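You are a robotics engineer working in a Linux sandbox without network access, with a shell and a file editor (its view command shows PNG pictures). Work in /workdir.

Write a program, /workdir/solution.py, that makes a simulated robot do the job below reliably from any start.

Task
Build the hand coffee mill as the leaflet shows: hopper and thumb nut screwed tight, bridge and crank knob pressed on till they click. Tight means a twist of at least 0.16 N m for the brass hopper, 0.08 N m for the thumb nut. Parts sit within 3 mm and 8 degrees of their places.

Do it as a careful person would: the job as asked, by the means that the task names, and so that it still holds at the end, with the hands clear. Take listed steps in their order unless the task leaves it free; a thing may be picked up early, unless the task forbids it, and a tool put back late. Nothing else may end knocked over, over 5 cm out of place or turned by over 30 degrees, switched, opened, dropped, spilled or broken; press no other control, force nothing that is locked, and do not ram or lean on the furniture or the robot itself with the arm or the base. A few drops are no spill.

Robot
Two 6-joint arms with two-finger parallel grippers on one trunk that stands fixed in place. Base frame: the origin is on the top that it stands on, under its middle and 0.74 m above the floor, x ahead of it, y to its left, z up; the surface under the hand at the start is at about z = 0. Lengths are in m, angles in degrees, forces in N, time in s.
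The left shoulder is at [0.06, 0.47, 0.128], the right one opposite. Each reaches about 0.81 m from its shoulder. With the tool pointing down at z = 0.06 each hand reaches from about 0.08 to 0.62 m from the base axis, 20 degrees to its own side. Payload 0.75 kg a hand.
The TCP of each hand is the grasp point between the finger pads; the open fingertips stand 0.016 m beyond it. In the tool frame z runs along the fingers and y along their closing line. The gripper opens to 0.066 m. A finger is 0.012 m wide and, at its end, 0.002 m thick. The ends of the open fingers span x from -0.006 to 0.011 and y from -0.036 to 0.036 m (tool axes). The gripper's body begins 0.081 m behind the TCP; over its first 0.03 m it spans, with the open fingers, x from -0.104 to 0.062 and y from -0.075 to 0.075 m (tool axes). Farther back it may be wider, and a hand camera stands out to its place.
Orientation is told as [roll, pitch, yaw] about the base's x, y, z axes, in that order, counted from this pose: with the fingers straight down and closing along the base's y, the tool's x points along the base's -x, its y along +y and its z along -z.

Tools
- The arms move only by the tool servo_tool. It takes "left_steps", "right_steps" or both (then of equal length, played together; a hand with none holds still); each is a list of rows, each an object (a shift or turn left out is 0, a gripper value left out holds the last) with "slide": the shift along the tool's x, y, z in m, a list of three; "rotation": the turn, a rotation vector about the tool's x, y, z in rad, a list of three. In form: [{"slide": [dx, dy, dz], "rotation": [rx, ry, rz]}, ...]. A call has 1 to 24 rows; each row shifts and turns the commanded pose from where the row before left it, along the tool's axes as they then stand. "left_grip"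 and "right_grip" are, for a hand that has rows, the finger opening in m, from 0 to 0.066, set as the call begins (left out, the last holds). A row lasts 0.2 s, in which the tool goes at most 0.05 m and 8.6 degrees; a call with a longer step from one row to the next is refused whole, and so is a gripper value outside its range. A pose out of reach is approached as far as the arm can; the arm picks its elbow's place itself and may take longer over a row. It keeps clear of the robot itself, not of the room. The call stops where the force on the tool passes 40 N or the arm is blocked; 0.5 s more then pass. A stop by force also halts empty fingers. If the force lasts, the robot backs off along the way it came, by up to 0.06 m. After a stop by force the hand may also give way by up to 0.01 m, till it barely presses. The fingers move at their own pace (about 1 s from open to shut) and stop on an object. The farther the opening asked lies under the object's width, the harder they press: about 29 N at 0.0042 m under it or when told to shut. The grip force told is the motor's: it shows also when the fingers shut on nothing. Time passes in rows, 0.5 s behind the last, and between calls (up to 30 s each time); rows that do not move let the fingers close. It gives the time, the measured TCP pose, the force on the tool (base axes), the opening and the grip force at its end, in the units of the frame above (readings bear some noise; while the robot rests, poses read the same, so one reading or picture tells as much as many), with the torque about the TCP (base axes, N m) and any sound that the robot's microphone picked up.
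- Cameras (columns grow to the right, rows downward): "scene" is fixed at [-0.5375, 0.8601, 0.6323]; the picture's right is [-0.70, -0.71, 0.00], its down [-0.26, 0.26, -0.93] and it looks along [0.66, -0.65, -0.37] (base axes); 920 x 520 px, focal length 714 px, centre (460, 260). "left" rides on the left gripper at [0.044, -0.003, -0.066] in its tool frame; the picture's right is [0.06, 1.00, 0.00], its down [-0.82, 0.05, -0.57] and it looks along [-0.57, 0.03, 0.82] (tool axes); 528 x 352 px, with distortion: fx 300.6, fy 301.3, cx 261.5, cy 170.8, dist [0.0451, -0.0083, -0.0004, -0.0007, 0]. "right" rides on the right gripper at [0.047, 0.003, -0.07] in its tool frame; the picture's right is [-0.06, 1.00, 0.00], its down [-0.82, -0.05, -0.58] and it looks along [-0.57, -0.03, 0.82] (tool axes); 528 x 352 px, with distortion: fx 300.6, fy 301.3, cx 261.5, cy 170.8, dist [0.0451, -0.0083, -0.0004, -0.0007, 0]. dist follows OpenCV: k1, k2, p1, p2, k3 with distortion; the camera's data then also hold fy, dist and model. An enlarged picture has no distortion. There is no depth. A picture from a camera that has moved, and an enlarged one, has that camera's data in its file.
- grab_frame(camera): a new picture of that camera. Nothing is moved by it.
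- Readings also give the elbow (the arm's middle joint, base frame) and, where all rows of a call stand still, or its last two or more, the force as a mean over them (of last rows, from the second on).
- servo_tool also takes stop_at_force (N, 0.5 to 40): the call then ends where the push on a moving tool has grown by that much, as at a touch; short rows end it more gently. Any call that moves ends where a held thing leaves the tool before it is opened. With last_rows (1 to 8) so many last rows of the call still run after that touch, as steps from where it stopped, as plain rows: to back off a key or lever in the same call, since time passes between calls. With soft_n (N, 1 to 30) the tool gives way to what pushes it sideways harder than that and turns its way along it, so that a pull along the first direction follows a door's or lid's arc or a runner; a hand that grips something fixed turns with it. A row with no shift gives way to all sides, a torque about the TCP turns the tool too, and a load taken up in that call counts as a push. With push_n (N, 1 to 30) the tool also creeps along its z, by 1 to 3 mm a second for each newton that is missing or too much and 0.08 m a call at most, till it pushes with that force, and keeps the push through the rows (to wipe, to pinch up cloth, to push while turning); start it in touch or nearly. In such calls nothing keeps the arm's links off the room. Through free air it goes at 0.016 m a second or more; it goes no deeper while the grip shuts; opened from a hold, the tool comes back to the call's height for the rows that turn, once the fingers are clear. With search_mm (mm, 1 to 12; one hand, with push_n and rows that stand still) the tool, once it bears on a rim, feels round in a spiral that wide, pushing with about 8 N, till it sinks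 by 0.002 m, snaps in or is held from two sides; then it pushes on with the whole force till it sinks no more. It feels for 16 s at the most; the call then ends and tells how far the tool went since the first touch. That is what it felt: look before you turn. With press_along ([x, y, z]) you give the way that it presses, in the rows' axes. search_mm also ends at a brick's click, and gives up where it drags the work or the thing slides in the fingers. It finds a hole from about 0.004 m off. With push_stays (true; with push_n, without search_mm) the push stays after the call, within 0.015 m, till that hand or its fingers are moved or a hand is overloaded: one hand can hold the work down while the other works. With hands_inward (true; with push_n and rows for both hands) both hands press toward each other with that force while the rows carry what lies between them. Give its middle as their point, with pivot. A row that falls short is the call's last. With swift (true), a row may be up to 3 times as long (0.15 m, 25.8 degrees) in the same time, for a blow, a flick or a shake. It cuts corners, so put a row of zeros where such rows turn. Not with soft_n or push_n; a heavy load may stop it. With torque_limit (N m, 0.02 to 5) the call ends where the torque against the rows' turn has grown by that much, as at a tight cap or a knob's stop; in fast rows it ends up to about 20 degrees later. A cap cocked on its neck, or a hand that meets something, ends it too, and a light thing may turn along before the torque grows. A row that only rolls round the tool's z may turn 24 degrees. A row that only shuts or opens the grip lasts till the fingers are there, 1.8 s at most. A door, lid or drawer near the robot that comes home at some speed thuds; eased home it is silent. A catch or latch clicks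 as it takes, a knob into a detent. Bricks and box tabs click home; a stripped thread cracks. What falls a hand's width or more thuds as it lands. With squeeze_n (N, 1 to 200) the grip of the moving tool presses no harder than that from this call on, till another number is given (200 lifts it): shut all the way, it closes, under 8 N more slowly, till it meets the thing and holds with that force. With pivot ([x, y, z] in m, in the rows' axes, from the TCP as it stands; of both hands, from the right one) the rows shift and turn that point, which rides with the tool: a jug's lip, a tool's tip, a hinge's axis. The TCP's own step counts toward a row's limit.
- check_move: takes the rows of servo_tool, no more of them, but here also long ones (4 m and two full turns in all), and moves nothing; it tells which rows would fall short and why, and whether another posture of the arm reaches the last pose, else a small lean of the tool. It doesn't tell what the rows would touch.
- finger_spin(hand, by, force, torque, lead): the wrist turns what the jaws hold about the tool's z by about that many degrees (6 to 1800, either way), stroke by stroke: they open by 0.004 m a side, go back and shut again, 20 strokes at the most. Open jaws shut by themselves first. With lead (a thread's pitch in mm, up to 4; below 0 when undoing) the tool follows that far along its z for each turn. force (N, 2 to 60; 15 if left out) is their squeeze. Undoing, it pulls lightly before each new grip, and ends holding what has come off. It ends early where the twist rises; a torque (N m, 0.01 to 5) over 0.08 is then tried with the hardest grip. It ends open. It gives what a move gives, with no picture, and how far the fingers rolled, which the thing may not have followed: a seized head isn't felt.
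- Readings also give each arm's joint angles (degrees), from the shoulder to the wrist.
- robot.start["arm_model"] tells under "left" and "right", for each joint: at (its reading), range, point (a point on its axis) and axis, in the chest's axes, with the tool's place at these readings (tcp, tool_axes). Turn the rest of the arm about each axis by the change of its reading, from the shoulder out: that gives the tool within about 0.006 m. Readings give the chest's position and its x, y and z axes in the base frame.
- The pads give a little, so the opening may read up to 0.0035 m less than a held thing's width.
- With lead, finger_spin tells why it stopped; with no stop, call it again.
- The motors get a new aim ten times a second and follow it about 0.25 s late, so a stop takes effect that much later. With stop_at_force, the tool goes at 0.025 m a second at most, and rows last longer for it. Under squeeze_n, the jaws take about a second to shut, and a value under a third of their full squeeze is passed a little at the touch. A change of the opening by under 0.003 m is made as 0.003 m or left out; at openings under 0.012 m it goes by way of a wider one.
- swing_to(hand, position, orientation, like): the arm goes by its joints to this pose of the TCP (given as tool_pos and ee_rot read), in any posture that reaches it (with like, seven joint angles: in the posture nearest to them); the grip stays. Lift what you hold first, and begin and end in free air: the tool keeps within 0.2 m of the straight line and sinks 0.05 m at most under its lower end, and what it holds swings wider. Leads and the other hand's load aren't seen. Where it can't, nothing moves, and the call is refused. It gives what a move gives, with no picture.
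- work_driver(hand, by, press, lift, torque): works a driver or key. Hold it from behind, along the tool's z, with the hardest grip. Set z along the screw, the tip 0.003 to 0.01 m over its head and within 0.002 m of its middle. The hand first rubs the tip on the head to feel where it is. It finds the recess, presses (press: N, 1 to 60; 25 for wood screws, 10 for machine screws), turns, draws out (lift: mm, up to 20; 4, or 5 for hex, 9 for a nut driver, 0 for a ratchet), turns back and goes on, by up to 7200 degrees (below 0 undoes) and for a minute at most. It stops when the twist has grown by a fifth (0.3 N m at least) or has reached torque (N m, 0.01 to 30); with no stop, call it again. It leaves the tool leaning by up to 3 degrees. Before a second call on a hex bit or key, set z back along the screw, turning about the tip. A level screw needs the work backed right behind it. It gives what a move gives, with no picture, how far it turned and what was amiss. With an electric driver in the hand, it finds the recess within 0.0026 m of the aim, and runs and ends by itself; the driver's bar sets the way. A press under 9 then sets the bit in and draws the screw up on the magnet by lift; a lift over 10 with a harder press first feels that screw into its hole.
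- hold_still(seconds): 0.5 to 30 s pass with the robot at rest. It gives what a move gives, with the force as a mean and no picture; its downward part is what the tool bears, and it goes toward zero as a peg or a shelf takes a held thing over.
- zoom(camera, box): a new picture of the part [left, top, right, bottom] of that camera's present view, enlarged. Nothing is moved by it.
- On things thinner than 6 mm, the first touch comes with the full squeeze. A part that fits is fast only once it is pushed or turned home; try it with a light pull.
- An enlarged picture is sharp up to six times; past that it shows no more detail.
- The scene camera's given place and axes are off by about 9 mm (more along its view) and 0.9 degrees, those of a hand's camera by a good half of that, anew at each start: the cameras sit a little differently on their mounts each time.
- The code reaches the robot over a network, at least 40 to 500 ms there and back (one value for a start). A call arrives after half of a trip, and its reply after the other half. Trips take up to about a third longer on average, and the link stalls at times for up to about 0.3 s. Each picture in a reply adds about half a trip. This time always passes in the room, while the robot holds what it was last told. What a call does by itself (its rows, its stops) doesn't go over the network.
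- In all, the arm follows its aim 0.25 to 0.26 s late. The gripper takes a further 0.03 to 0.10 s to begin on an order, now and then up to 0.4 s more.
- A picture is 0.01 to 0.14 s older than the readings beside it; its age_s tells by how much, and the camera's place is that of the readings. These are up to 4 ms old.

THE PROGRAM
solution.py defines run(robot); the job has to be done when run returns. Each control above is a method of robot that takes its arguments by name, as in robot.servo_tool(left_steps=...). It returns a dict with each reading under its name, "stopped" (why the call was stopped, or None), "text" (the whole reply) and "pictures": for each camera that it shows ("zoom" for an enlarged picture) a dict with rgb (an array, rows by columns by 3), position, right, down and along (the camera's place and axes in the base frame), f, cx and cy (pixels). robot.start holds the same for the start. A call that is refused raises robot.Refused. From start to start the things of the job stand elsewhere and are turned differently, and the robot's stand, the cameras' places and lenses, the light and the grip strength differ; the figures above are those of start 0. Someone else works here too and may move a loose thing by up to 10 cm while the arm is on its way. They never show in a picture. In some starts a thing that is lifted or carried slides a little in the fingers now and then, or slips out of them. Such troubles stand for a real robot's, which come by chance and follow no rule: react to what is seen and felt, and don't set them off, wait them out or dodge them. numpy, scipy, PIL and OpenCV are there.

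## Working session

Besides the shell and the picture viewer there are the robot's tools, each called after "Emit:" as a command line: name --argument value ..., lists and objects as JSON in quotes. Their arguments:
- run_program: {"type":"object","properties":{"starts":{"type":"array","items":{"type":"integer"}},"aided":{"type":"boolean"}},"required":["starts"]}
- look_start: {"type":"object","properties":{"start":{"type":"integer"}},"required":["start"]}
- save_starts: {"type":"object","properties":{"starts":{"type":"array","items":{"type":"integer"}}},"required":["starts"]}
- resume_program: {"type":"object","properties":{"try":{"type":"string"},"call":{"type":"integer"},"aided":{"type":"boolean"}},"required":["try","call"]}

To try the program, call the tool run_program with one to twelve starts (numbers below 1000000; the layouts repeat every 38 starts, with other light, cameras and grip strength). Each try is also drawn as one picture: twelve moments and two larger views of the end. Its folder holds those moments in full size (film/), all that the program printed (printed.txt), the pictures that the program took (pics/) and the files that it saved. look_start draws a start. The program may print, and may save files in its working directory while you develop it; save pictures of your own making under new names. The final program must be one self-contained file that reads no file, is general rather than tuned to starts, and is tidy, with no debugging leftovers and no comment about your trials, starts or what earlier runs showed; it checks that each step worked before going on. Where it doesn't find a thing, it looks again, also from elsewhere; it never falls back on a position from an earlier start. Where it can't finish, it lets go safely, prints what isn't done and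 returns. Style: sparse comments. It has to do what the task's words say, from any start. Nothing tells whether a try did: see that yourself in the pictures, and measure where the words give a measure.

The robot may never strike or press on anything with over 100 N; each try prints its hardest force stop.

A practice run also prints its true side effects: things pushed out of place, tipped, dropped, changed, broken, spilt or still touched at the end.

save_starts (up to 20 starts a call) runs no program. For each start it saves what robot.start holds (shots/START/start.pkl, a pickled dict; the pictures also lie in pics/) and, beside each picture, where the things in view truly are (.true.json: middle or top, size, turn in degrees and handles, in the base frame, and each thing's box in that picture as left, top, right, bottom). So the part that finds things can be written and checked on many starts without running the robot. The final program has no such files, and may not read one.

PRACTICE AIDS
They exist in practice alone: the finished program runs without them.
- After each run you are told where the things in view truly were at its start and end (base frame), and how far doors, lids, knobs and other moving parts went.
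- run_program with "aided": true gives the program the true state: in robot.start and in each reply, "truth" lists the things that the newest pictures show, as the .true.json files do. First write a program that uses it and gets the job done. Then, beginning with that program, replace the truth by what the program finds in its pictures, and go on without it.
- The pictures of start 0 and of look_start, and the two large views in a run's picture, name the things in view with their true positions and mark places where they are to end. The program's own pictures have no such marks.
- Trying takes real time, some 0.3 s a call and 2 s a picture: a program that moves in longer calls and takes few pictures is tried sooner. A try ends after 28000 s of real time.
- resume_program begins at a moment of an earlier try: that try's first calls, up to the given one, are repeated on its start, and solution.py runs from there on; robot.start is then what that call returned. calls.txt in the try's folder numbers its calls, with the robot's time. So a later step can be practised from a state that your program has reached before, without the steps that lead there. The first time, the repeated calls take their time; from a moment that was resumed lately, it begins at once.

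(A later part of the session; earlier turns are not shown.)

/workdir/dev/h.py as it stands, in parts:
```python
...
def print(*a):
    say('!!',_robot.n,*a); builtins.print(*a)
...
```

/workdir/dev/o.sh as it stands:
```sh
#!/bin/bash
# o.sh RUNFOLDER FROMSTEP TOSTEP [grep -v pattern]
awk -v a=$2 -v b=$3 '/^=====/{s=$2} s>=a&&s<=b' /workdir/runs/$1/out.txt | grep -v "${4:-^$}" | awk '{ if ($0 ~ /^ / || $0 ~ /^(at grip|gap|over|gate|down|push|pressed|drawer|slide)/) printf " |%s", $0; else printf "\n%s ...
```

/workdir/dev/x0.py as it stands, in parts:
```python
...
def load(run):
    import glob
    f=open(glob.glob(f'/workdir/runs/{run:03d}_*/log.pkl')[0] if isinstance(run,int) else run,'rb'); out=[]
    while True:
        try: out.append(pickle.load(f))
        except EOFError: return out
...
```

Emit:
run_program --starts '[156,161,177,179,183,184,185,186,188,190,193,195]' --aided true

```text
start 156: the program ran to its end; ended at 1807 s after 939 calls; force stops 0; side effects: none; picture: runs/052_start156/film.png
truly, at the start (base frame, m): mill case middle [0.32, -0.018, 0.045], turned 4.0 degrees; grounds drawer middle [0.278, 0.34, 0.029], turned 55.0 degrees; ball bearing middle [0.168, 0.145, 0.004], turned 115.0 degrees; ball bearing middle [0.265, 0.211, 0.013], turned 85.0 degrees; spindle middle [0.453, 0.363, 0.074], turned -88.0 degrees; cone burr middle [0.452, 0.29, 0.019], turned -103.0 degrees; ring burr middle [0.339, 0.196, 0.022], turned -68.0 degrees; hopper lid middle [0.219, -0.268, 0.012], turned 33.0 degrees; crank middle [0.379, -0.302, 0.026], turned -63.0 degrees; brass hopper middle [0.46, 0.138, 0.038], turned -47.0 degrees; bearing bridge middle [0.183, -0.158, 0.007], turned 70.0 degrees; thumb nut middle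 [0.456, -0.182, 0.017], turned 41.0 degrees; crank knob middle [0.357, -0.169, 0.025], turned -50.0 degrees; crank board middle [0.37, -0.293, 0.008], turned -89.0 degrees; burr board middle [0.372, 0.275, 0.017], turned -88.0 degrees; mill leaflet middle [0.626, -0.27, 0.133], turned -89.0 degrees
truly, at the end (base frame, m): mill case middle [0.203, 0.001, 0.045], turned 85.0 degrees; grounds drawer middle [0.219, 0.0, 0.034], turned 85.0 degrees; ball bearing middle [0.203, 0.0, 0.08], turned 73.0 degrees; ring burr middle [0.203, 0.0, 0.093], turned -102.0 degrees; hopper lid middle [0.203, 0.001, 0.156], turned -31.0 degrees; spacer middle [0.203, 0.001, 0.165], turned 101.0 degrees; crank middle [0.206, 0.04, 0.181], turned 84.0 degrees; brass hopper middle [0.203, 0.001, 0.111], turned -86.0 degrees; bearing bridge middle [0.203, 0.001, 0.143], turned 17.0 degrees; thumb nut middle [0.203, 0.002, 0.186], turned 75.0 degrees; crank knob middle [0.21, 0.08, 0.19], turned -56.0 degrees; crank board middle [0.37, -0.293, 0.008], turned -89.0 degrees; burr board middle [0.372, 0.275, 0.017], turned -88.0 degrees; mill leaflet middle [0.626, -0.27, 0.133], turned -89.0 degrees
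The hopper took a twist of about 0.30 N m.
The thumb nut took a twist of about 0.16 N m.
The mill is built. 939 2921

start 161: the program ran to its end; ended at 1847 s after 975 calls; force stops 0; side effects: none; picture: runs/052_start161/film.png
truly, at the start (base frame, m): mill case middle [0.331, -0.003, 0.045], turned -42.0 degrees; grounds drawer middle [0.231, 0.337, 0.029], turned 10.0 degrees; ball bearing middle [0.298, 0.245, 0.013], turned 38.0 degrees; ball bearing middle [0.153, 0.28, 0.004], turned -60.0 degrees; spindle middle [0.445, 0.345, 0.074], turned -90.0 degrees; cone burr middle [0.431, 0.14, 0.019], turned -87.0 degrees; ring burr middle [0.39, 0.368, 0.022], turned 33.0 degrees; hopper lid middle [0.227, -0.301, 0.015], turned 18.0 degrees; spacer middle [0.21, -0.374, 0.004], turned 92.0 degrees; crank middle [0.33, -0.368, 0.022], turned 118.0 degrees; brass hopper middle [0.489, 0.262, 0.04], turned 172.0 degrees; bearing bridge middle [0.249, -0.163, 0.016], turned -55.0 degrees; thumb nut middle [0.404, -0.212, 0.017], turned 28.0 degrees; crank knob middle [0.412, -0.136, 0.014], turned -172.0 degrees; crank board middle [0.36, -0.29, 0.008], turned -90.0 degrees; burr board middle [0.36, 0.26, 0.017], turned -90.0 degrees
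truly, at the end (base frame, m): mill case middle [0.198, 0.002, 0.045], turned 97.0 degrees; grounds drawer middle [0.214, 0.004, 0.034], turned 97.0 degrees; ball bearing middle [0.198, 0.002, 0.08], turned -33.0 degrees; spindle middle [0.198, 0.002, 0.124], turned -150.0 degrees; cone burr middle [0.197, 0.002, 0.096], turned -148.0 degrees; ring burr middle [0.198, 0.001, 0.093], turned -15.0 degrees; hopper lid middle [0.197, 0.002, 0.156], turned -7.0 degrees; spacer middle [0.197, 0.002, 0.165], turned -137.0 degrees; crank middle [0.193, 0.041, 0.181], turned 96.0 degrees; brass hopper middle [0.198, 0.002, 0.111], turned 120.0 degrees; bearing bridge middle [0.198, 0.002, 0.143], turned 29.0 degrees; thumb nut middle [0.197, 0.002, 0.186], turned 36.0 degrees; crank knob middle [0.189, 0.081, 0.191], turned -176.0 degrees; crank board middle [0.36, -0.29, 0.008], turned -90.0 degrees; burr board middle [0.36, 0.26, 0.017], turned -90.0 degrees; mill leaflet middle [0.63, -0.275, 0.133], turned -90.0 degrees
The hopper took a twist of about 0.28 N m.
The thumb nut took a twist of about 0.22 N m.
The mill is built. 975 2890

start 177: the program ran to its end; ended at 2702 s after 1189 calls; force stops 0; side effects: none; picture: runs/052_start177/film.png
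truly, at the start (base frame, m): mill case middle [0.336, -0.012, 0.045], turned 118.0 degrees; grounds drawer middle [0.194, 0.28, 0.025], turned 84.0 degrees; ball bearing middle [0.238, 0.212, 0.013], turned -29.0 degrees; ball bearing middle [0.305, 0.249, 0.013], turned -13.0 degrees; spindle middle [0.457, 0.333, 0.074], turned -88.0 degrees; cone burr middle [0.369, 0.266, 0.019], turned 77.0 degrees; ring burr middle [0.509, 0.116, 0.02], turned -111.0 degrees; hopper lid middle [0.296, -0.354, 0.015], turned -123.0 degrees; spacer middle [0.242, -0.263, 0.013], turned 134.0 degrees; crank middle [0.372, -0.269, 0.022], turned -169.0 degrees; brass hopper middle [0.37, 0.142, 0.04], turned -138.0 degrees; bearing bridge middle [0.09, -0.208, 0.007], turned -35.0 degrees; thumb nut middle [0.46, -0.327, 0.017], turned 62.0 degrees; crank knob middle [0.403, -0.332, 0.025], turned 176.0 degrees; crank board middle [0.367, -0.332, 0.008], turned -95.0 degrees; burr board middle [0.375, 0.245, 0.017], turned -88.0 degrees
truly, at the end (base frame, m): mill case middle [0.232, -0.016, 0.045], turned 116.0 degrees; grounds drawer middle [0.247, -0.009, 0.034], turned 116.0 degrees; ball bearing middle [0.232, -0.016, 0.151], turned -125.0 degrees; spindle middle [0.232, -0.016, 0.124], turned -176.0 degrees; cone burr middle [0.231, -0.016, 0.096], turned 54.0 degrees; ring burr middle [0.232, -0.016, 0.093], turned 163.0 degrees; hopper lid middle [0.232, -0.016, 0.156], turned -115.0 degrees; spacer middle [0.231, -0.016, 0.165], turned -44.0 degrees; crank middle [0.213, 0.019, 0.181], turned 118.0 degrees; brass hopper middle [0.232, -0.016, 0.111], turned -154.0 degrees; bearing bridge middle [0.232, -0.016, 0.143], turned 52.0 degrees; thumb nut middle [0.231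, -0.015, 0.186], turned 163.0 degrees; crank knob middle [0.195, 0.055, 0.19], turned -86.0 degrees; crank board middle [0.367, -0.332, 0.008], turned -95.0 degrees; burr board middle [0.375, 0.245, 0.017], turned -88.0 degrees; mill leaflet middle [0.63, -0.275, 0.133], turned -90.0 degrees
Trouble: the spindle does not go on.
The hopper took a twist of about 0.30 N m.
Trouble: the left arm stopped in row 11 (left hand): the held thing left the tool.
Trouble: the mill was not where it had been.
The thumb nut took a twist of about 0.21 N m.
The mill is built. 1189 4108

start 179: the program ran to its end; ended at 2010 s after 969 calls; force stops 0; side effects: none; picture: runs/052_start179/film.png
truly, at the start (base frame, m): mill case middle [0.338, 0.008, 0.045], turned 158.0 degrees; grounds drawer middle [0.262, 0.258, 0.029], turned 37.0 degrees; ball bearing middle [0.179, 0.159, 0.004], turned -118.0 degrees; ball bearing middle [0.284, 0.168, 0.013], turned -105.0 degrees; spindle middle [0.46, 0.376, 0.074], turned -91.0 degrees; cone burr middle [0.325, 0.387, 0.019], turned 163.0 degrees; ring burr middle [0.456, 0.187, 0.022], turned 60.0 degrees; hopper lid middle [0.134, -0.292, 0.006], turned 17.0 degrees; spacer middle [0.212, -0.434, 0.009], turned -47.0 degrees; crank middle [0.4, -0.389, 0.022], turned 85.0 degrees; brass hopper middle [0.422, 0.313, 0.04], turned -6.0 degrees; bearing bridge middle [0.245, -0.156, 0.014], turned 89.0 degrees; thumb nut middle [0.326, -0.36, 0.017], turned -128.0 degrees; crank knob middle [0.324, -0.229, 0.025], turned 128.0 degrees; crank board middle [0.361, -0.301, 0.008], turned -92.0 degrees; mill leaflet middle [0.625, -0.28, 0.133], turned -90.0 degrees
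truly, at the end (base frame, m): mill case middle [0.195, -0.003, 0.045], turned 97.0 degrees; grounds drawer middle [0.211, -0.001, 0.034], turned 97.0 degrees; ring burr middle [0.195, -0.004, 0.093], turned 15.0 degrees; hopper lid middle [0.194, -0.003, 0.156], turned -6.0 degrees; spacer middle [0.194, -0.003, 0.166], turned 159.0 degrees; crank middle [0.19, 0.036, 0.181], turned 95.0 degrees; brass hopper middle [0.195, -0.003, 0.111], turned -63.0 degrees; bearing bridge middle [0.195, -0.003, 0.143], turned 137.0 degrees; thumb nut middle [0.194, -0.003, 0.186], turned -74.0 degrees; crank knob middle [0.187, 0.076, 0.19], turned 142.0 degrees; crank board middle [0.361, -0.301, 0.008], turned -92.0 degrees; burr board middle [0.374, 0.292, 0.017], turned -91.0 degrees; mill leaflet middle [0.625, -0.28, 0.133], turned -90.0 degrees
The hopper took a twist of about 0.30 N m.
Trouble: the crank does not go on.
The thumb nut took a twist of about 0.21 N m.
The mill is built. 969 3138

start 183: the program ran to its end; ended at 2013 s after 964 calls; force stops 0; side effects: none; picture: runs/052_start183/film.png
truly, at the start (base frame, m): mill case middle [0.333, -0.034, 0.045], turned -168.0 degrees; grounds drawer middle [0.194, 0.302, 0.025], turned 140.0 degrees; ball bearing middle [0.192, 0.198, 0.004], turned 179.0 degrees; ball bearing middle [0.243, 0.127, 0.01], turned 65.0 degrees; spindle middle [0.454, 0.356, 0.074], turned -86.0 degrees; cone burr middle [0.391, 0.275, 0.019], turned -112.0 degrees; ring burr middle [0.34, 0.206, 0.022], turned -31.0 degrees; hopper lid middle [0.081, -0.247, 0.006], turned -168.0 degrees; spacer middle [0.283, -0.293, 0.013], turned -84.0 degrees; crank middle [0.376, -0.22, 0.028], turned -145.0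 degrees; brass hopper middle [0.487, 0.27, 0.04], turned 53.0 degrees; bearing bridge middle [0.263, -0.185, 0.016], turned -65.0 degrees; thumb nut middle [0.34, -0.3, 0.017], turned -126.0 degrees; crank knob middle [0.379, -0.384, 0.025], turned -54.0 degrees; crank board middle [0.362, -0.298, 0.008], turned -89.0 degrees; burr board middle [0.375, 0.265, 0.017], turned -86.0 degrees
truly, at the end (base frame, m): mill case middle [0.187, 0.001, 0.045], turned 85.0 degrees; cone burr middle [0.186, 0.0, 0.096], turned 85.0 degrees; ring burr middle [0.186, 0.001, 0.093], turned -66.0 degrees; hopper lid middle [0.186, 0.001, 0.156], turned 113.0 degrees; spacer middle [0.185, 0.0, 0.165], turned -51.0 degrees; crank middle [0.189, 0.039, 0.181], turned 84.0 degrees; brass hopper middle [0.187, 0.001, 0.111], turned -7.0 degrees; bearing bridge middle [0.187, 0.001, 0.143], turned 10.0 degrees; thumb nut middle [0.185, 0.001, 0.186], turned 152.0 degrees; crank knob middle [0.194, 0.079, 0.191], turned -13.0 degrees; crank board middle [0.362, -0.298, 0.008], turned -89.0 degrees; burr board middle [0.375, 0.266, 0.017], turned -86.0 degrees; mill leaflet middle [0.628, -0.273, 0.133], turned -90.0 degrees
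The hopper took a twist of about 0.27 N m.
Trouble: the right arm has no free way.
The thumb nut took a twist of about 0.20 N m.
The mill is built. 964 3174

start 184: the program ran to its end; ended at 1772 s after 931 calls; force stops 0; side effects: none; picture: runs/052_start184/film.png
truly, at the start (base frame, m): mill case middle [0.352, -0.016, 0.045], turned 164.0 degrees; grounds drawer middle [0.1, 0.228, 0.02], turned 174.0 degrees; ball bearing middle [0.23, 0.173, 0.013], turned 29.0 degrees; ball bearing middle [0.221, 0.126, 0.013], turned 96.0 degrees; spindle middle [0.401, 0.323, 0.074], turned -90.0 degrees; cone burr middle [0.441, 0.327, 0.019], turned 3.0 degrees; ring burr middle [0.263, 0.294, 0.022], turned -172.0 degrees; hopper lid middle [0.053, -0.257, 0.006], turned -35.0 degrees; spacer middle [0.236, -0.375, 0.013], turned -52.0 degrees; crank middle [0.404, -0.263, 0.022], turned -21.0 degrees; brass hopper middle [0.357, 0.132, 0.04], turned 173.0 degrees; bearing bridge middle [0.234, -0.262, 0.016], turned -64.0 degrees; thumb nut middle [0.257, -0.168, 0.017], turned 132.0 degrees; crank knob middle [0.375, -0.138, 0.014], turned -2.0 degrees; crank board middle [0.31, -0.29, 0.008], turned -90.0 degrees; burr board middle [0.315, 0.238, 0.017], turned -90.0 degrees
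truly, at the end (base frame, m): mill case middle [0.199, 0.004, 0.045], turned 92.0 degrees; ring burr middle [0.199, 0.004, 0.093], turned 161.0 degrees; hopper lid middle [0.198, 0.004, 0.156], turned 3.0 degrees; spacer middle [0.198, 0.004, 0.165], turned -20.0 degrees; crank middle [0.198, 0.043, 0.181], turned 90.0 degrees; brass hopper middle [0.199, 0.004, 0.111], turned 128.0 degrees; bearing bridge middle [0.199, 0.004, 0.143], turned -82.0 degrees; thumb nut middle [0.198, 0.004, 0.186], turned 151.0 degrees; crank knob middle [0.198, 0.083, 0.19], turned 52.0 degrees; crank board middle [0.31, -0.29, 0.008], turned -90.0 degrees; burr board middle [0.315, 0.238, 0.017], turned -90.0 degrees; mill leaflet middle [0.58, -0.275, 0.133], turned -90.0 degrees
The hopper took a twist of about 0.29 N m.
Trouble: the right arm stopped in row 6 (right hand): the held thing left the tool.
The thumb nut took a twist of about 0.24 N m.
The mill is built. 931 2841

start 185: the program ran to its end; ended at 2329 s after 1090 calls; force stops 1, the hardest at 40 N; side effects: none; picture: runs/052_start185/film.png
truly, at the start (base frame, m): mill case middle [0.299, -0.037, 0.045], turned -95.0 degrees; grounds drawer middle [0.264, 0.38, 0.026], turned -105.0 degrees; ball bearing middle [0.261, 0.133, 0.01], turned 179.0 degrees; ball bearing middle [0.148, 0.248, 0.004], turned 5.0 degrees; spindle middle [0.506, 0.325, 0.074], turned -98.0 degrees; cone burr middle [0.459, 0.307, 0.019], turned -150.0 degrees; ring burr middle [0.477, 0.123, 0.022], turned -158.0 degrees; hopper lid middle [0.274, -0.321, 0.015], turned -28.0 degrees; spacer middle [0.211, -0.382, 0.008], turned -64.0 degrees; crank middle [0.428, -0.426, 0.022], turned -96.0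 degrees; brass hopper middle [0.435, 0.232, 0.04], turned 86.0 degrees; bearing bridge middle [0.226, -0.2, 0.014], turned 162.0 degrees; thumb nut middle [0.329, -0.412, 0.017], turned -120.0 degrees; crank knob middle [0.492, -0.276, 0.025], turned -114.0 degrees; crank board middle [0.365, -0.297, 0.008], turned -94.0 degrees; burr board middle [0.41, 0.253, 0.017], turned -98.0 degrees
truly, at the end (base frame, m): mill case middle [0.204, -0.002, 0.045], turned 91.0 degrees; ball bearing middle [0.204, -0.002, 0.08], turned -166.0 degrees; ring burr middle [0.204, -0.003, 0.093], turned 173.0 degrees; hopper lid middle [0.204, -0.002, 0.156], turned 65.0 degrees; spacer middle [0.204, -0.002, 0.165], turned -32.0 degrees; crank middle [0.204, 0.038, 0.181], turned 89.0 degrees; brass hopper middle [0.204, -0.002, 0.111], turned 30.0 degrees; bearing bridge middle [0.204, -0.002, 0.143], turned 32.0 degrees; thumb nut middle [0.204, -0.001, 0.186], turned -56.0 degrees; crank knob middle [0.205, 0.078, 0.19], turned -108.0 degrees; crank board middle [0.366, -0.297, 0.008], turned -94.0 degrees; burr board middle [0.41, 0.253, 0.017], turned -98.0 degrees; mill leaflet middle [0.63, -0.275, 0.133], turned -90.0 degrees
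The hopper took a twist of about 0.30 N m.
Trouble: the right arm stopped in row 5 (right hand): the held thing left the tool.
Trouble: the right arm stopped in row 7 (right hand): the held thing left the tool.
The thumb nut took a twist of about 0.26 N m.
The mill is built. 1090 3223

start 186: the program ran to its end; ended at 1866 s after 949 calls; force stops 0; side effects: none; picture: runs/052_start186/film.png
truly, at the start (base frame, m): mill case middle [0.292, -0.041, 0.045], turned 58.0 degrees; grounds drawer middle [0.095, 0.116, 0.02], turned 25.0 degrees; ball bearing middle [0.012, 0.154, 0.004], turned -151.0 degrees; ball bearing middle [0.252, 0.129, 0.013], turned 39.0 degrees; spindle middle [0.406, 0.319, 0.074], turned -90.0 degrees; cone burr middle [0.37, 0.184, 0.019], turned -100.0 degrees; ring burr middle [0.358, 0.12, 0.022], turned 3.0 degrees; hopper lid middle [0.214, -0.203, 0.015], turned 1.0 degrees; spacer middle [0.211, -0.279, 0.013], turned 23.0 degrees; crank middle [0.314, -0.378, 0.022], turned -97.0 degrees; brass hopper middle [0.435, 0.174, 0.04], turned 174.0 degrees; bearing bridge middle [0.112, -0.272, 0.007], turned -53.0 degrees; thumb nut middle [0.398, -0.438, 0.012], turned 13.0 degrees; crank knob middle [0.375, -0.168, 0.025], turned 102.0 degrees; crank board middle [0.305, -0.297, 0.008], turned -85.0 degrees; mill leaflet middle [0.573, -0.31, 0.133], turned -89.0 degrees
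truly, at the end (base frame, m): mill case middle [0.196, 0.005, 0.045], turned 91.0 degrees; spindle middle [0.195, 0.005, 0.124], turned 150.0 degrees; cone burr middle [0.196, 0.005, 0.096], turned 145.0 degrees; ring burr middle [0.196, 0.004, 0.093], turned -27.0 degrees; hopper lid middle [0.195, 0.005, 0.156], turned -37.0 degrees; spacer middle [0.195, 0.005, 0.166], turned 35.0 degrees; crank middle [0.194, 0.044, 0.181], turned 91.0 degrees; brass hopper middle [0.196, 0.005, 0.111], turned 147.0 degrees; bearing bridge middle [0.196, 0.005, 0.143], turned 7.0 degrees; thumb nut middle [0.195, 0.005, 0.186], turned 13.0 degrees; crank knob middle [0.193, 0.084, 0.191], turned 103.0 degrees; crank board middle [0.305, -0.297, 0.008], turned -85.0 degrees; burr board middle [0.321, 0.234, 0.017], turned -90.0 degrees; mill leaflet middle [0.573, -0.31, 0.133], turned -89.0 degrees
The hopper took a twist of about 0.32 N m.
The thumb nut took a twist of about 0.26 N m.
The mill is built. 949 3005

start 188: the program ran to its end; ended at 2107 s after 994 calls; force stops 0; side effects: none; picture: runs/052_start188/film.png
truly, at the start (base frame, m): mill case middle [0.389, -0.041, 0.045], turned -164.0 degrees; grounds drawer middle [0.213, 0.371, 0.027], turned -149.0 degrees; ball bearing middle [0.21, 0.244, 0.013], turned -110.0 degrees; ball bearing middle [0.087, 0.12, 0.004], turned 161.0 degrees; spindle middle [0.43, 0.301, 0.074], turned -92.0 degrees; cone burr middle [0.383, 0.307, 0.019], turned 65.0 degrees; ring burr middle [0.402, 0.204, 0.022], turned -104.0 degrees; hopper lid middle [0.218, -0.334, 0.015], turned -62.0 degrees; spacer middle [0.299, -0.191, 0.013], turned -58.0 degrees; crank middle [0.403, -0.426, 0.022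], turned -177.0 degrees; brass hopper middle [0.495, 0.189, 0.038], turned -5.0 degrees; bearing bridge middle [0.23, -0.222, 0.016], turned 62.0 degrees; thumb nut middle [0.31, -0.251, 0.017], turned 50.0 degrees; crank knob middle [0.467, -0.232, 0.025], turned 13.0 degrees; crank board middle [0.357, -0.313, 0.008], turned -90.0 degrees; burr board middle [0.342, 0.219, 0.017], turned -92.0 degrees
truly, at the end (base frame, m): mill case middle [0.196, 0.0, 0.045], turned 91.0 degrees; cone burr middle [0.195, 0.0, 0.096], turned -1.0 degrees; ring burr middle [0.196, 0.0, 0.093], turned -153.0 degrees; hopper lid middle [0.195, -0.001, 0.156], turned 21.0 degrees; spacer middle [0.195, 0.0, 0.165], turned -28.0 degrees; crank middle [0.196, 0.039, 0.181], turned 89.0 degrees; brass hopper middle [0.196, 0.0, 0.111], turned -91.0 degrees; bearing bridge middle [0.196, 0.0, 0.143], turned 23.0 degrees; thumb nut middle [0.196, 0.0, 0.186], turned 76.0 degrees; crank knob middle [0.196, 0.078, 0.191], turned 43.0 degrees; crank board middle [0.357, -0.313, 0.008], turned -90.0 degrees; burr board middle [0.342, 0.219, 0.017], turned -92.0 degrees; mill leaflet middle [0.629, -0.271, 0.133], turned -91.0 degrees
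Trouble: the drawer does not go into its opening.
Trouble: the left arm stopped in row 7 (left hand): the held thing left the tool.
The hopper took a twist of about 0.65 N m.
The thumb nut took a twist of about 0.22 N m.
The mill is built. 994 3110

start 190: the program ran to its end; ended at 2298 s after 1045 calls; force stops 0; side effects: none; picture: runs/052_start190/film.png
truly, at the start (base frame, m): mill case middle [0.451, -0.039, 0.045], turned 0.0 degrees; grounds drawer middle [0.138, 0.158, 0.02], turned 17.0 degrees; ball bearing middle [0.251, 0.319, 0.013], turned -165.0 degrees; ball bearing middle [0.28, 0.37, 0.013], turned 20.0 degrees; spindle middle [0.445, 0.345, 0.074], turned -90.0 degrees; cone burr middle [0.337, 0.302, 0.019], turned -173.0 degrees; ring burr middle [0.513, 0.279, 0.019], turned 57.0 degrees; hopper lid middle [0.302, -0.317, 0.015], turned 101.0 degrees; spacer middle [0.116, -0.31, 0.004], turned -56.0 degrees; crank middle [0.362, -0.243, 0.024], turned 169.0 degrees; brass hopper middle [0.462, 0.177, 0.04], turned -147.0 degrees; bearing bridge middle [0.146, -0.218, 0.007], turned -60.0 degrees; thumb nut middle [0.456, -0.146, 0.012], turned 2.0 degrees; crank knob middle [0.458, -0.212, 0.025], turned -98.0 degrees; burr board middle [0.36, 0.26, 0.017], turned -90.0 degrees; crank board middle [0.36, -0.29, 0.008], turned -90.0 degrees
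truly, at the end (base frame, m): mill case middle [0.195, 0.001, 0.045], turned 89.0 degrees; ball bearing middle [0.194, 0.001, 0.151], turned -165.0 degrees; spindle middle [0.194, 0.001, 0.124], turned 86.0 degrees; cone burr middle [0.195, 0.0, 0.096], turned 8.0 degrees; ring burr middle [0.195, 0.001, 0.093], turned 6.0 degrees; hopper lid middle [0.194, 0.001, 0.156], turned 68.0 degrees; spacer middle [0.194, 0.001, 0.165], turned -137.0 degrees; crank middle [0.196, 0.04, 0.181], turned 86.0 degrees; brass hopper middle [0.195, 0.001, 0.111], turned 156.0 degrees; bearing bridge middle [0.195, 0.001, 0.143], turned -131.0 degrees; thumb nut middle [0.194, 0.002, 0.186], turned 22.0 degrees; crank knob middle [0.199, 0.08, 0.191], turned -93.0 degrees; crank board middle [0.36, -0.29, 0.008], turned -90.0 degrees; burr board middle [0.36, 0.26, 0.017], turned -90.0 degrees; mill leaflet middle [0.63, -0.275, 0.133], turned -90.0 degrees
Trouble: the left arm stopped in row 18 (left hand): the held thing left the tool.
The hopper took a twist of about 0.28 N m.
The thumb nut took a twist of about 0.21 N m.
The mill is built. 1045 3419

start 193: the program ran to its end; ended at 2015 s after 902 calls; force stops 0; side effects: none; picture: runs/052_start193/film.png
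truly, at the start (base frame, m): mill case middle [0.35, -0.029, 0.045], turned -99.0 degrees; grounds drawer middle [0.276, 0.325, 0.029], turned -161.0 degrees; ball bearing middle [0.301, 0.172, 0.013], turned -142.0 degrees; ball bearing middle [0.211, 0.24, 0.01], turned -74.0 degrees; spindle middle [0.431, 0.348, 0.074], turned -84.0 degrees; cone burr middle [0.358, 0.332, 0.019], turned -109.0 degrees; ring burr middle [0.43, 0.281, 0.022], turned -179.0 degrees; hopper lid middle [0.154, -0.288, 0.006], turned 8.0 degrees; spacer middle [0.283, -0.235, 0.013], turned -110.0 degrees; crank middle [0.368, -0.392, 0.022], turned 60.0 degrees; brass hopper middle [0.489, 0.139, 0.037], turned 27.0 degrees; bearing bridge middle [0.224, -0.164, 0.016], turned 19.0 degrees; thumb nut middle [0.475, -0.375, 0.017], turned 5.0 degrees; crank knob middle [0.412, -0.246, 0.025], turned 167.0 degrees; burr board middle [0.354, 0.255, 0.017], turned -84.0 degrees; crank board middle [0.362, -0.266, 0.008], turned -91.0 degrees
truly, at the end (base frame, m): mill case middle [0.191, 0.001, 0.045], turned 83.0 degrees; grounds drawer middle [0.207, 0.0, 0.034], turned 84.0 degrees; ball bearing middle [0.191, 0.002, 0.151], turned 117.0 degrees; spindle middle [0.191, 0.002, 0.124], turned 139.0 degrees; cone burr middle [0.191, 0.002, 0.096], turned 166.0 degrees; ring burr middle [0.191, 0.001, 0.093], turned 142.0 degrees; hopper lid middle [0.191, 0.002, 0.156], turned -44.0 degrees; spacer middle [0.19, 0.002, 0.165], turned -88.0 degrees; crank middle [0.196, 0.041, 0.181], turned 82.0 degrees; brass hopper middle [0.191, 0.001, 0.111], turned -114.0 degrees; bearing bridge middle [0.191, 0.001, 0.143], turned 92.0 degrees; thumb nut middle [0.191, 0.002, 0.186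], turned 5.0 degrees; crank knob middle [0.202, 0.08, 0.19], turned -165.0 degrees; burr board middle [0.354, 0.255, 0.017], turned -84.0 degrees; crank board middle [0.362, -0.266, 0.008], turned -91.0 degrees; mill leaflet middle [0.63, -0.288, 0.133], turned -89.0 degrees
The hopper took a twist of about 0.50 N m.
The thumb nut took a twist of about 0.16 N m.
The mill is built. 902 3056

start 195: the program ran to its end; ended at 1944 s after 924 calls; force stops 0; side effects: none; picture: runs/052_start195/film.png
truly, at the start (base frame, m): mill case middle [0.315, 0.017, 0.045], turned -172.0 degrees; grounds drawer middle [0.234, 0.354, 0.029], turned -12.0 degrees; ball bearing middle [0.191, 0.25, 0.004], turned 157.0 degrees; ball bearing middle [0.268, 0.125, 0.01], turned 17.0 degrees; spindle middle [0.445, 0.345, 0.074], turned -90.0 degrees; cone burr middle [0.332, 0.343, 0.019], turned -173.0 degrees; ring burr middle [0.481, 0.268, 0.022], turned -146.0 degrees; hopper lid middle [0.229, -0.394, 0.014], turned 110.0 degrees; spacer middle [0.264, -0.206, 0.013], turned -164.0 degrees; crank middle [0.388, -0.408, 0.022], turned 70.0 degrees; brass hopper middle [0.512, 0.377, 0.036], turned -8.0 degrees; bearing bridge middle [0.154, -0.23, 0.007], turned 69.0 degrees; thumb nut middle [0.414, -0.288, 0.017], turned -129.0 degrees; crank board middle [0.373, -0.287, 0.008], turned -91.0 degrees; mill leaflet middle [0.631, -0.243, 0.133], turned -90.0 degrees; burr board middle [0.36, 0.26, 0.017], turned -90.0 degrees
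truly, at the end (base frame, m): mill case middle [0.191, -0.001, 0.045], turned 89.0 degrees; grounds drawer middle [0.207, -0.001, 0.034], turned 89.0 degrees; ball bearing middle [0.19, -0.001, 0.08], turned -81.0 degrees; spindle middle [0.19, -0.001, 0.124], turned -151.0 degrees; cone burr middle [0.19, -0.001, 0.096], turned 127.0 degrees; hopper lid middle [0.19, -0.001, 0.156], turned 84.0 degrees; spacer middle [0.19, -0.001, 0.165], turned -132.0 degrees; crank middle [0.191, 0.038, 0.181], turned 88.0 degrees; brass hopper middle [0.191, -0.001, 0.111], turned -84.0 degrees; bearing bridge middle [0.191, -0.001, 0.143], turned 127.0 degrees; thumb nut middle [0.19, 0.0, 0.186], turned -85.0 degrees; crank knob middle [0.192, 0.078, 0.191], turned -116.0 degrees; crank board middle [0.373, -0.287, 0.008], turned -91.0 degrees; burr board middle [0.36, 0.26, 0.017], turned -90.0 degrees; mill leaflet middle [0.631, -0.243, 0.133], turned -90.0 degrees
The hopper took a twist of about 0.32 N m.
The thumb nut took a twist of about 0.19 N m.
The mill is built. 924 2921
```

```bash
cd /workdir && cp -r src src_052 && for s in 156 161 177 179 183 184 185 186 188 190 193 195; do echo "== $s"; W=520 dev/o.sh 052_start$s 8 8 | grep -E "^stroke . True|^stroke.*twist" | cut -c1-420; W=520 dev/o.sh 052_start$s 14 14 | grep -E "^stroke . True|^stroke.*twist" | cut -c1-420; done
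```

```text
== 156
stroke 2 True 69.4 -0.25 idle 0.090 58.8 [2.3 0.3 -0.6] | twist 69.0 0.241 58.7 [0.59 -0.32 -1.10] 10.0 | twist 68.3 0.41 58.7 [0.58 -0.32 -1.12] 10.8 | mean 0.30
== 161
stroke 2 True 75.6 -0.31 idle 0.090 58.9 [0.44 -0.25 -0.89] | twist 75.6 0.244 58.8 [0.59 -0.51 -1.00] 5.9 | twist 74.9 0.37 58.8 [0.59 -0.51 -1.00] 12.5 | mean 0.26 | twist 74.2 0.38 58.8 [0.59 -0.51 -1.00] 11.1 | mean 0.26 | twist 72.8 0.44 58.8 [0.59 -0.50 -1.09] 8.3 | mean 0.28
== 177
stroke 2 True 65.2 -0.39 idle 0.062 59.5 [1.25 -0.51 -0.63] | twist 65.3 0.121 59.5 [0.62 -0.22 -0.98] 6.5 | twist 65.1 0.42 59.5 [0.62 -0.12 -0.99] 7.3 | mean 0.30
stroke 1 True -95.4 -0.136 idle 0.136 22.6 [-0.02 -1.03 0.10] | twist -92.1 0.127 22.6 [0.41 -0.79 -0.07] 3.3 | twist -88.1 0.129 22.6 [0.21 -0.80 -0.08] 4.3 | twist -84.1 0.098 22.6 [0.01 -0.69 -0.08] 4.1 | twist -80.1 0.127 22.6 [0.41 -1.30 -0.16] 1.59 | twist -76.1 0.129 22.6 [0.31 -1.20 -0.27] 5.2 | twist -72.0 0.118 22.6 [0.21 -1.20 -0.27] 5.1 | twist -67.9 0.117 22.6 [0.11 -1.20 -0.28] 4.9 | twist -63.8 0.147 2
== 179
stroke 2 True 55.3 -0.44 idle 0.109 59.7 [-0.2 0.6 -1.9] | twist 55.2 0.30 59.7 [0.30 -0.21 -1.20] 4.0 | mean 0.182 | twist 54.6 0.39 59.7 [0.3 -0.2 -1.3] 7.8 | mean 0.30
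== 183
stroke 2 True 73.4 -0.38 idle 0.110 58.7 [1.5 -1.0 -0.5] | twist 73.4 0.022 58.7 [0.32 -0.39 -0.78] 6.5 | twist 73.2 0.38 58.7 [0.32 -0.39 -0.78] 5.7 | mean 0.27
stroke 7 True -118.3 -0.100 idle 0.109 22.7 [-0.63 0.20 -0.98] | twist -114.6 0.107 22.7 [-0.18 -0.38 -0.73] 9.7 | twist -110.7 0.117 22.7 [-0.38 -0.48 -0.65] 0.44 | twist -106.8 0.139 22.7 [-0.58 -0.49 -0.67] 3.9 | twist -103.0 0.153 22.7 [-0.58 -0.60 -0.69] 3.7 | twist -99.1 0.093 22.7 [-0.28 -0.70 -0.70] 4.2 | twist -95.0 0.075 22.7 [-0.28 -0.60 -0.61] 1.99 | twist -91.0 0.097 22.7 [0.02 -0.81 -0.61] 4.5 | twist -
== 184
stroke 2 True 59.8 -0.43 idle 0.092 59.6 [1.1 -0.4 -1.3] | twist 59.8 0.229 59.6 [0.53 -0.81 -0.97] 4.2 | twist 59.2 0.39 59.6 [0.54 -0.81 -0.97] 9.0 | mean 0.29
stroke 6 False 159.4 0.226 idle 0.093 20.8 [-3.2 4.6 -0.2] | mean 0.121 | twist 162.1 0.38 20.6 [-2.4 4.7 -0.5] 4.3 | mean 0.242
== 185
stroke 2 True 71.9 -0.43 idle 0.109 59.1 [-0.54 -0.80 -0.86] | twist 72.0 -0.019 58.9 [0.11 -0.79 -1.23] 3.6 | twist 71.8 0.41 58.9 [0.10 -0.69 -1.23] 4.1 | mean 0.245 | twist 70.8 0.40 58.9 [0.0 -0.7 -1.3] 4.7 | mean 0.30
== 186
stroke 2 True 81.8 -0.39 idle 0.119 59.7 [-0.38 0.34 -0.26] | twist 81.8 0.234 59.7 [-0.29 0.60 -0.60] 6.1 | twist 81.3 0.43 59.7 [-0.29 0.60 -0.70] 8.7 | mean 0.32
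stroke 7 True -136.9 -0.136 idle 0.118 22.6 [-1.4 0 -1.2] | twist -133.4 0.200 22.6 [-1.27 -0.20 -0.50] 5.9 | twist -129.9 0.41 22.6 [-1.7 0.0 -0.5] 8.5 | mean 0.26
== 188
stroke 2 True 78.0 -0.34 idle 0.105 59.2 [-2.6 -0.8 -1.0] | twist 78.0 0.29 59.2 [-2.1 0 -0.6] 14.0 | twist 77.9 0.80 59.2 [-2.1 0 -0.6] 6.1 | mean 0.65
stroke 6 True 124.7 -0.129 idle 0.107 22.6 [-1.18 -0.18 -0.84] | twist 127.7 0.36 22.6 [-1.5 -0.2 -0.8] 4.2 | mean 0.219
== 190
stroke 2 True 71.9 -0.35 idle 0.104 59.8 [-0.44 -0.66 0.19] | twist 72.0 0.017 59.8 [0.28 -0.41 -0.75] 5.8 | twist 71.7 0.39 59.8 [0.28 -0.41 -0.75] 5.7 | mean 0.26 | twist 70.7 0.37 59.8 [0.28 -0.41 -0.75] 5.6 | mean 0.26 | twist 69.8 0.42 59.8 [0.29 -0.41 -0.76] 6.2 | mean 0.26 | twist 68.8 0.41 59.8 [0.29 -0.41 -0.76] 7.7 | mean 0.28
stroke 7 True -132.6 -0.092 idle 0.088 22.6 [-0.59 1.00 0.47] | twist -129.0 0.079 22.6 [-0.81 0.70 -0.59] 11.0 | twist -125.5 0.109 22.6 [-0.80 0.40 -0.68] 16.0 | twist -121.1 0.166 22.6 [-0.50 0.00 -0.68] 0.87 | twist -117.4 0.155 22.6 [-0.39 -0.10 -0.79] 0.75 | twist -113.1 0.154 22.6 [-0.19 0.00 -0.68] 1.02 | twist -108.9 0.157 22.6 [0.01 -0.10 -0.68] 8.7 | twist -105.2 0.079 22.6 [0.11 0.10 -0.58] 8.4 | twist -1
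== 193
stroke 2 True 76.3 -0.45 idle 0.133 59.8 [-0.2 0.9 -2.4] | twist 76.3 0.142 59.8 [-0.52 0.84 -1.22] 7.2 | twist 76.3 0.37 59.8 [-0.52 0.85 -1.24] 7.4 | mean 0.25 | twist 75.8 0.67 59.8 [-0.52 0.86 -1.15] 7.5 | mean 0.50
stroke 7 True -95.2 -0.085 idle 0.138 22.6 [0.7 0.2 -1.9] | twist -91.9 0.192 22.6 [0.91 -0.70 -0.17] 1.52 | twist -87.9 0.221 22.6 [1.12 -0.80 -0.18] 2.18 | twist -84.0 0.29 22.9 [1.3 -1.0 -0.2] 3.3 | mean 0.140 | twist -80.2 0.37 22.9 [1.6 -1.4 -0.2] 2.49 | mean 0.165
== 195
stroke 2 True 75.8 -0.43 idle 0.060 59.5 [2.8 -0.5 -1.0] | twist 75.9 0.188 59.5 [1.19 -1.11 -0.86] 5.0 | twist 75.3 0.44 59.5 [1.20 -1.10 -0.86] 4.8 | mean 0.32
stroke 6 True 145.6 -0.139 idle 0.067 22.7 [-0.99 -0.58 0.04] | twist 148.9 0.34 22.7 [-0.58 -0.28 -0.65] 4.6 | mean 0.186
```

```bash
cd /workdir && grep -l -i "crack" runs/052_start*/printed.txt runs/052_start*/calls.txt 2>/dev/null; python3 - <<'EOF'
import sys,glob,re,collections
sys.path.insert(0,'/workdir/dev')
from x0 import load
for f in sorted(glob.glob('/workdir/runs/052_start*/log.pkl')):
    c=[]
    for n,name,kw,d in load(f):
        if isinstance(d,dict) and 'text' in d:
            for l in d['text'].split('\n'):
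                if 'heard' in l: c.append('%d:%s'%(n,l.replace('heard: ','')[:30]))
    print(f.split('/')[3],c)
EOF
grep -n "^!!\|^=====" runs/052_start177/out.txt | cut -c1-120
```

```text
052_start156 ['528:snap', '924:snap']
052_start161 ['567:snap', '960:snap']
052_start177 ['671:snap', '1175:snap']
052_start179 ['494:snap', '957:snap']
052_start183 ['527:snap', '949:snap']
052_start184 ['501:snap', '916:snap']
052_start185 ['680:snap', '1075:snap']
052_start186 ['516:snap', '934:snap']
052_start188 ['617:snap', '979:snap']
052_start190 ['582:snap', '1031:snap']
052_start193 ['500:snap', '889:snap']
052_start195 ['524:snap', '912:snap']
1:===== 0 finding the case call 0 t 0
36:===== 1 finding the parts call 39 t 67
87:===== 2 placing the case call 114 t 579
120:===== 3 the drawer call 148 t 651
149:===== 4 the lower bearing call 196 t 738
168:===== 5 the spindle call 232 t 791
196:!! 296 Trouble: the spindle does not go on.
317:===== 6 the cone burr call 487 t 1657
341:===== 7 the ring burr call 522 t 1707
363:===== 8 the hopper call 561 t 1761
383:!! 626 The hopper took a twist of about 0.30 N m.
387:===== 9 the bridge call 633 t 1895
409:===== 10 the upper bearing call 673 t 1947
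417:!! 687 Trouble: the left arm stopped in row 11 (left hand): the held thing left the tool.
449:===== 11 the lid call 741 t 2052
471:===== 12 the spacer call 778 t 2108
493:===== 13 the crank call 815 t 2177
524:===== 14 the thumb nut call 875 t 2336
559:!! 1025 Trouble: the mill was not where it had been.
584:!! 1094 The thumb nut took a twist of about 0.21 N m.
589:===== 15 the crank knob call 1105 t 3939
627:===== 16 clearing the hands call 1187 t 4106
629:!! 1189 The mill is built. 1189 4108
```

```bash
cd /workdir && W=1500 dev/o.sh 052_start177 14 14 "^grip|^try" | cut -c1-1300
```

```text
===== 14 the thumb nut call 875 t 2336 | see#877 thumb nut 0.83 | nut end 0.86 -0.050
examined thumb nut 0.83 0 1 thumb nut [456.7 -332.3 16.3] 1.01
grip thumb nut 0.55 (0.00 0.036 [18.9 19.3 98.2 2.3 61.0 3.7]) | see#879 thumb nut 0.73 70 [0.53 -0.05 -0.78 0.06 0.12 -0.01] |at grip [0.14 0.24 0.17] |gap 22.9 | held#883 thumb nut 0.79 54 [0.26 -0.05 -0.66 -0.20 -1.00 -0.01] | see#886 mill 0.67 479 [-1.9 -0.2 -0.2 -0.3 0.3 -0.3] | built#887 crank 0.76 154 [0.4 -0.2 0.7 -6.3 1.0 3.4] | see#897 mill 0.61 193 [1.6 -1.0 0.8 0.1 -0.2 0.1] | held#898 thumb nut 0.72 54 [-0.02 0.02 -0.02 -0.01 0.19 -0.02] | built#899 spindle 0.72 27 [0.38 0.32 0.08 -0.31 -0.08 -0.00] |over 0.189 [0.3 -0.8 2.4 -0.3 0.2 0.0] |gate 0.189 0 -5.0 |down 0.183 0.65
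stroke 0 False 159.9 0.081 idle 0.063 22.4 [-1.3 -1.6 1.0]
stroke 1 False 160.0 0.151 idle 0.091 22.9 [-1.08 -0.59 0.21]
stroke 2 False 160.0 0.104 idle 0.128 22.9 [-1.07 -0.49 -0.41]
stroke 3 False 160.1 0.115 idle 0.103 22.9 [-1.4 -0.1 -0.7]
stroke 4 False 160.1 0.149 idle 0.099 22.6 [-0.97 -0.59 -0.22]
stroke 5 False 160.1 0.084 idle 0.107 22.4 [-1.06 -0.70 -0.65]
stroke 6 False 159.7 0.115 idle 0.051 22.9 [-1.0 -0.6 -1.8]
stroke 7 False 159.2 0.119 idle 0.121 0.00 [-14.3 3.1 2.5] |push 5.0 2.71 2.17 |push 5.0 -5.8 0.96 |push 5.0 -12.9 1.04 |pressed thumb nut -12.9 |push 7.0 -8.2 4.6 |pressed thumb nut -8.2 | see#1021 mill 0.120 482 [4.1 6.4 -1.0 -0.2 0 0.4] | see#1023 case 0.230 394 [25.5 -6.4 -25.8 5.8 -2.2 44.8] | see#1025 case 0.44 435 | misfit 1
!! 1025 Trouble: the mill was not where it had been. | see#1032 mill 0.73 467 [-1.05 0.48 -0.09 0.10 0.28 0.13] | built#1033 crank 0.41 127 [-0.8 2.7 -0.1 -0.8 -0.4 5.7] | see#1042 mill 0.64 351 [0.80 -1.07 0.82 -0.06 -0.01 -0.10]
stroke 0 False 159.8 0.094 idle 0.101 22.6 [-0.6 -0.6 1.5]
stroke 1 True -95.4 -0.136 idle 0.136 22.6 [-0.02 -1.03 0.10] | twist -92.1 0.127 22.6 [0.41 -0.79 -0.07] 3.3 | twist -88.1 0.129 22.6 [0.21 -0.80 -0.08] 4.3 | twist -84.1 0.098 22.6 [0.01 -0.69 -0.08] 4.1 | twist -80.1 0.127 22.6 [0.41 -1.30 -0.16] 1.59 | twist -76.1 0.129 22.6 [0.31 -1.20 -0.27] 5.2 | twist -72.0 0.118 22.6 [0.21 -1.20 -0.27] 5.1 | twist -67.9 0.117 22.6 [0.11 -1.20 -0.28] 4.9 | twist -63.8 0.147 22.6 [0.3 -1.5 -0.3] 2.34 | twist -60.3 0.120 22.6 [0.2 -1.5 -0.3] 4.6 | twist -56.5 0.114 22.6 [0.11 -1.20 -0.29] 1.77 | twist -51.9 0.082 22.6 [0.3 -1.5 -0.3] 6.7 | twist -48.0 0.105 22.6 [0.01 -1.30 -0.28] 4.3 | twist -43.9 0.123 22.6 [0.1 -1.7 -0.3] 7.3 | twist -39.9 0.118 22.6 [0.0 -1.4 -0.1] 3.5 | twist -35.9 0.114 22.6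 [-0.48 -0.89 -0.18] 10.6 | twist -32.2 0.227 22.6 [-0.5 -1.8 -0.1] 2.33 | mean 0.099 | twist -28.5 0.36 22.6 [-0.9 -1.5 -0.3] 5.5 | mean 0.207
!! 1094 The thumb nut took a twist of about 0.21 N m. |push 5.0 -0.27 15.5 |push 5.0 -0.110 10.5 |pressed thumb nut -0.110
TRUE case [232.0 -16.0] y116 t0 z0..90 | bearing [0.00 0.00] y-124 t1 z147..155 | spindle [0.00 0.00] y-175 t0 z59..188 | burr [-1.00 0.00] y56 t0 z86..106 | burr [0.00 0.00] y163 t0 z80..106 | lid [-1.00 0.00] y-115 t0 z150..161 | spacer [0.00 1.00] y-41 t0 z161..169 | crank [-25.0 31.0] y128 t2 z166..196 | hopper [0.00 0.00] y-154 t0 z80..142 | bridge [0.00 0.00] y52 t0 z136..150 | nut [-1.00 1.00] y164 t0 z178..193
```

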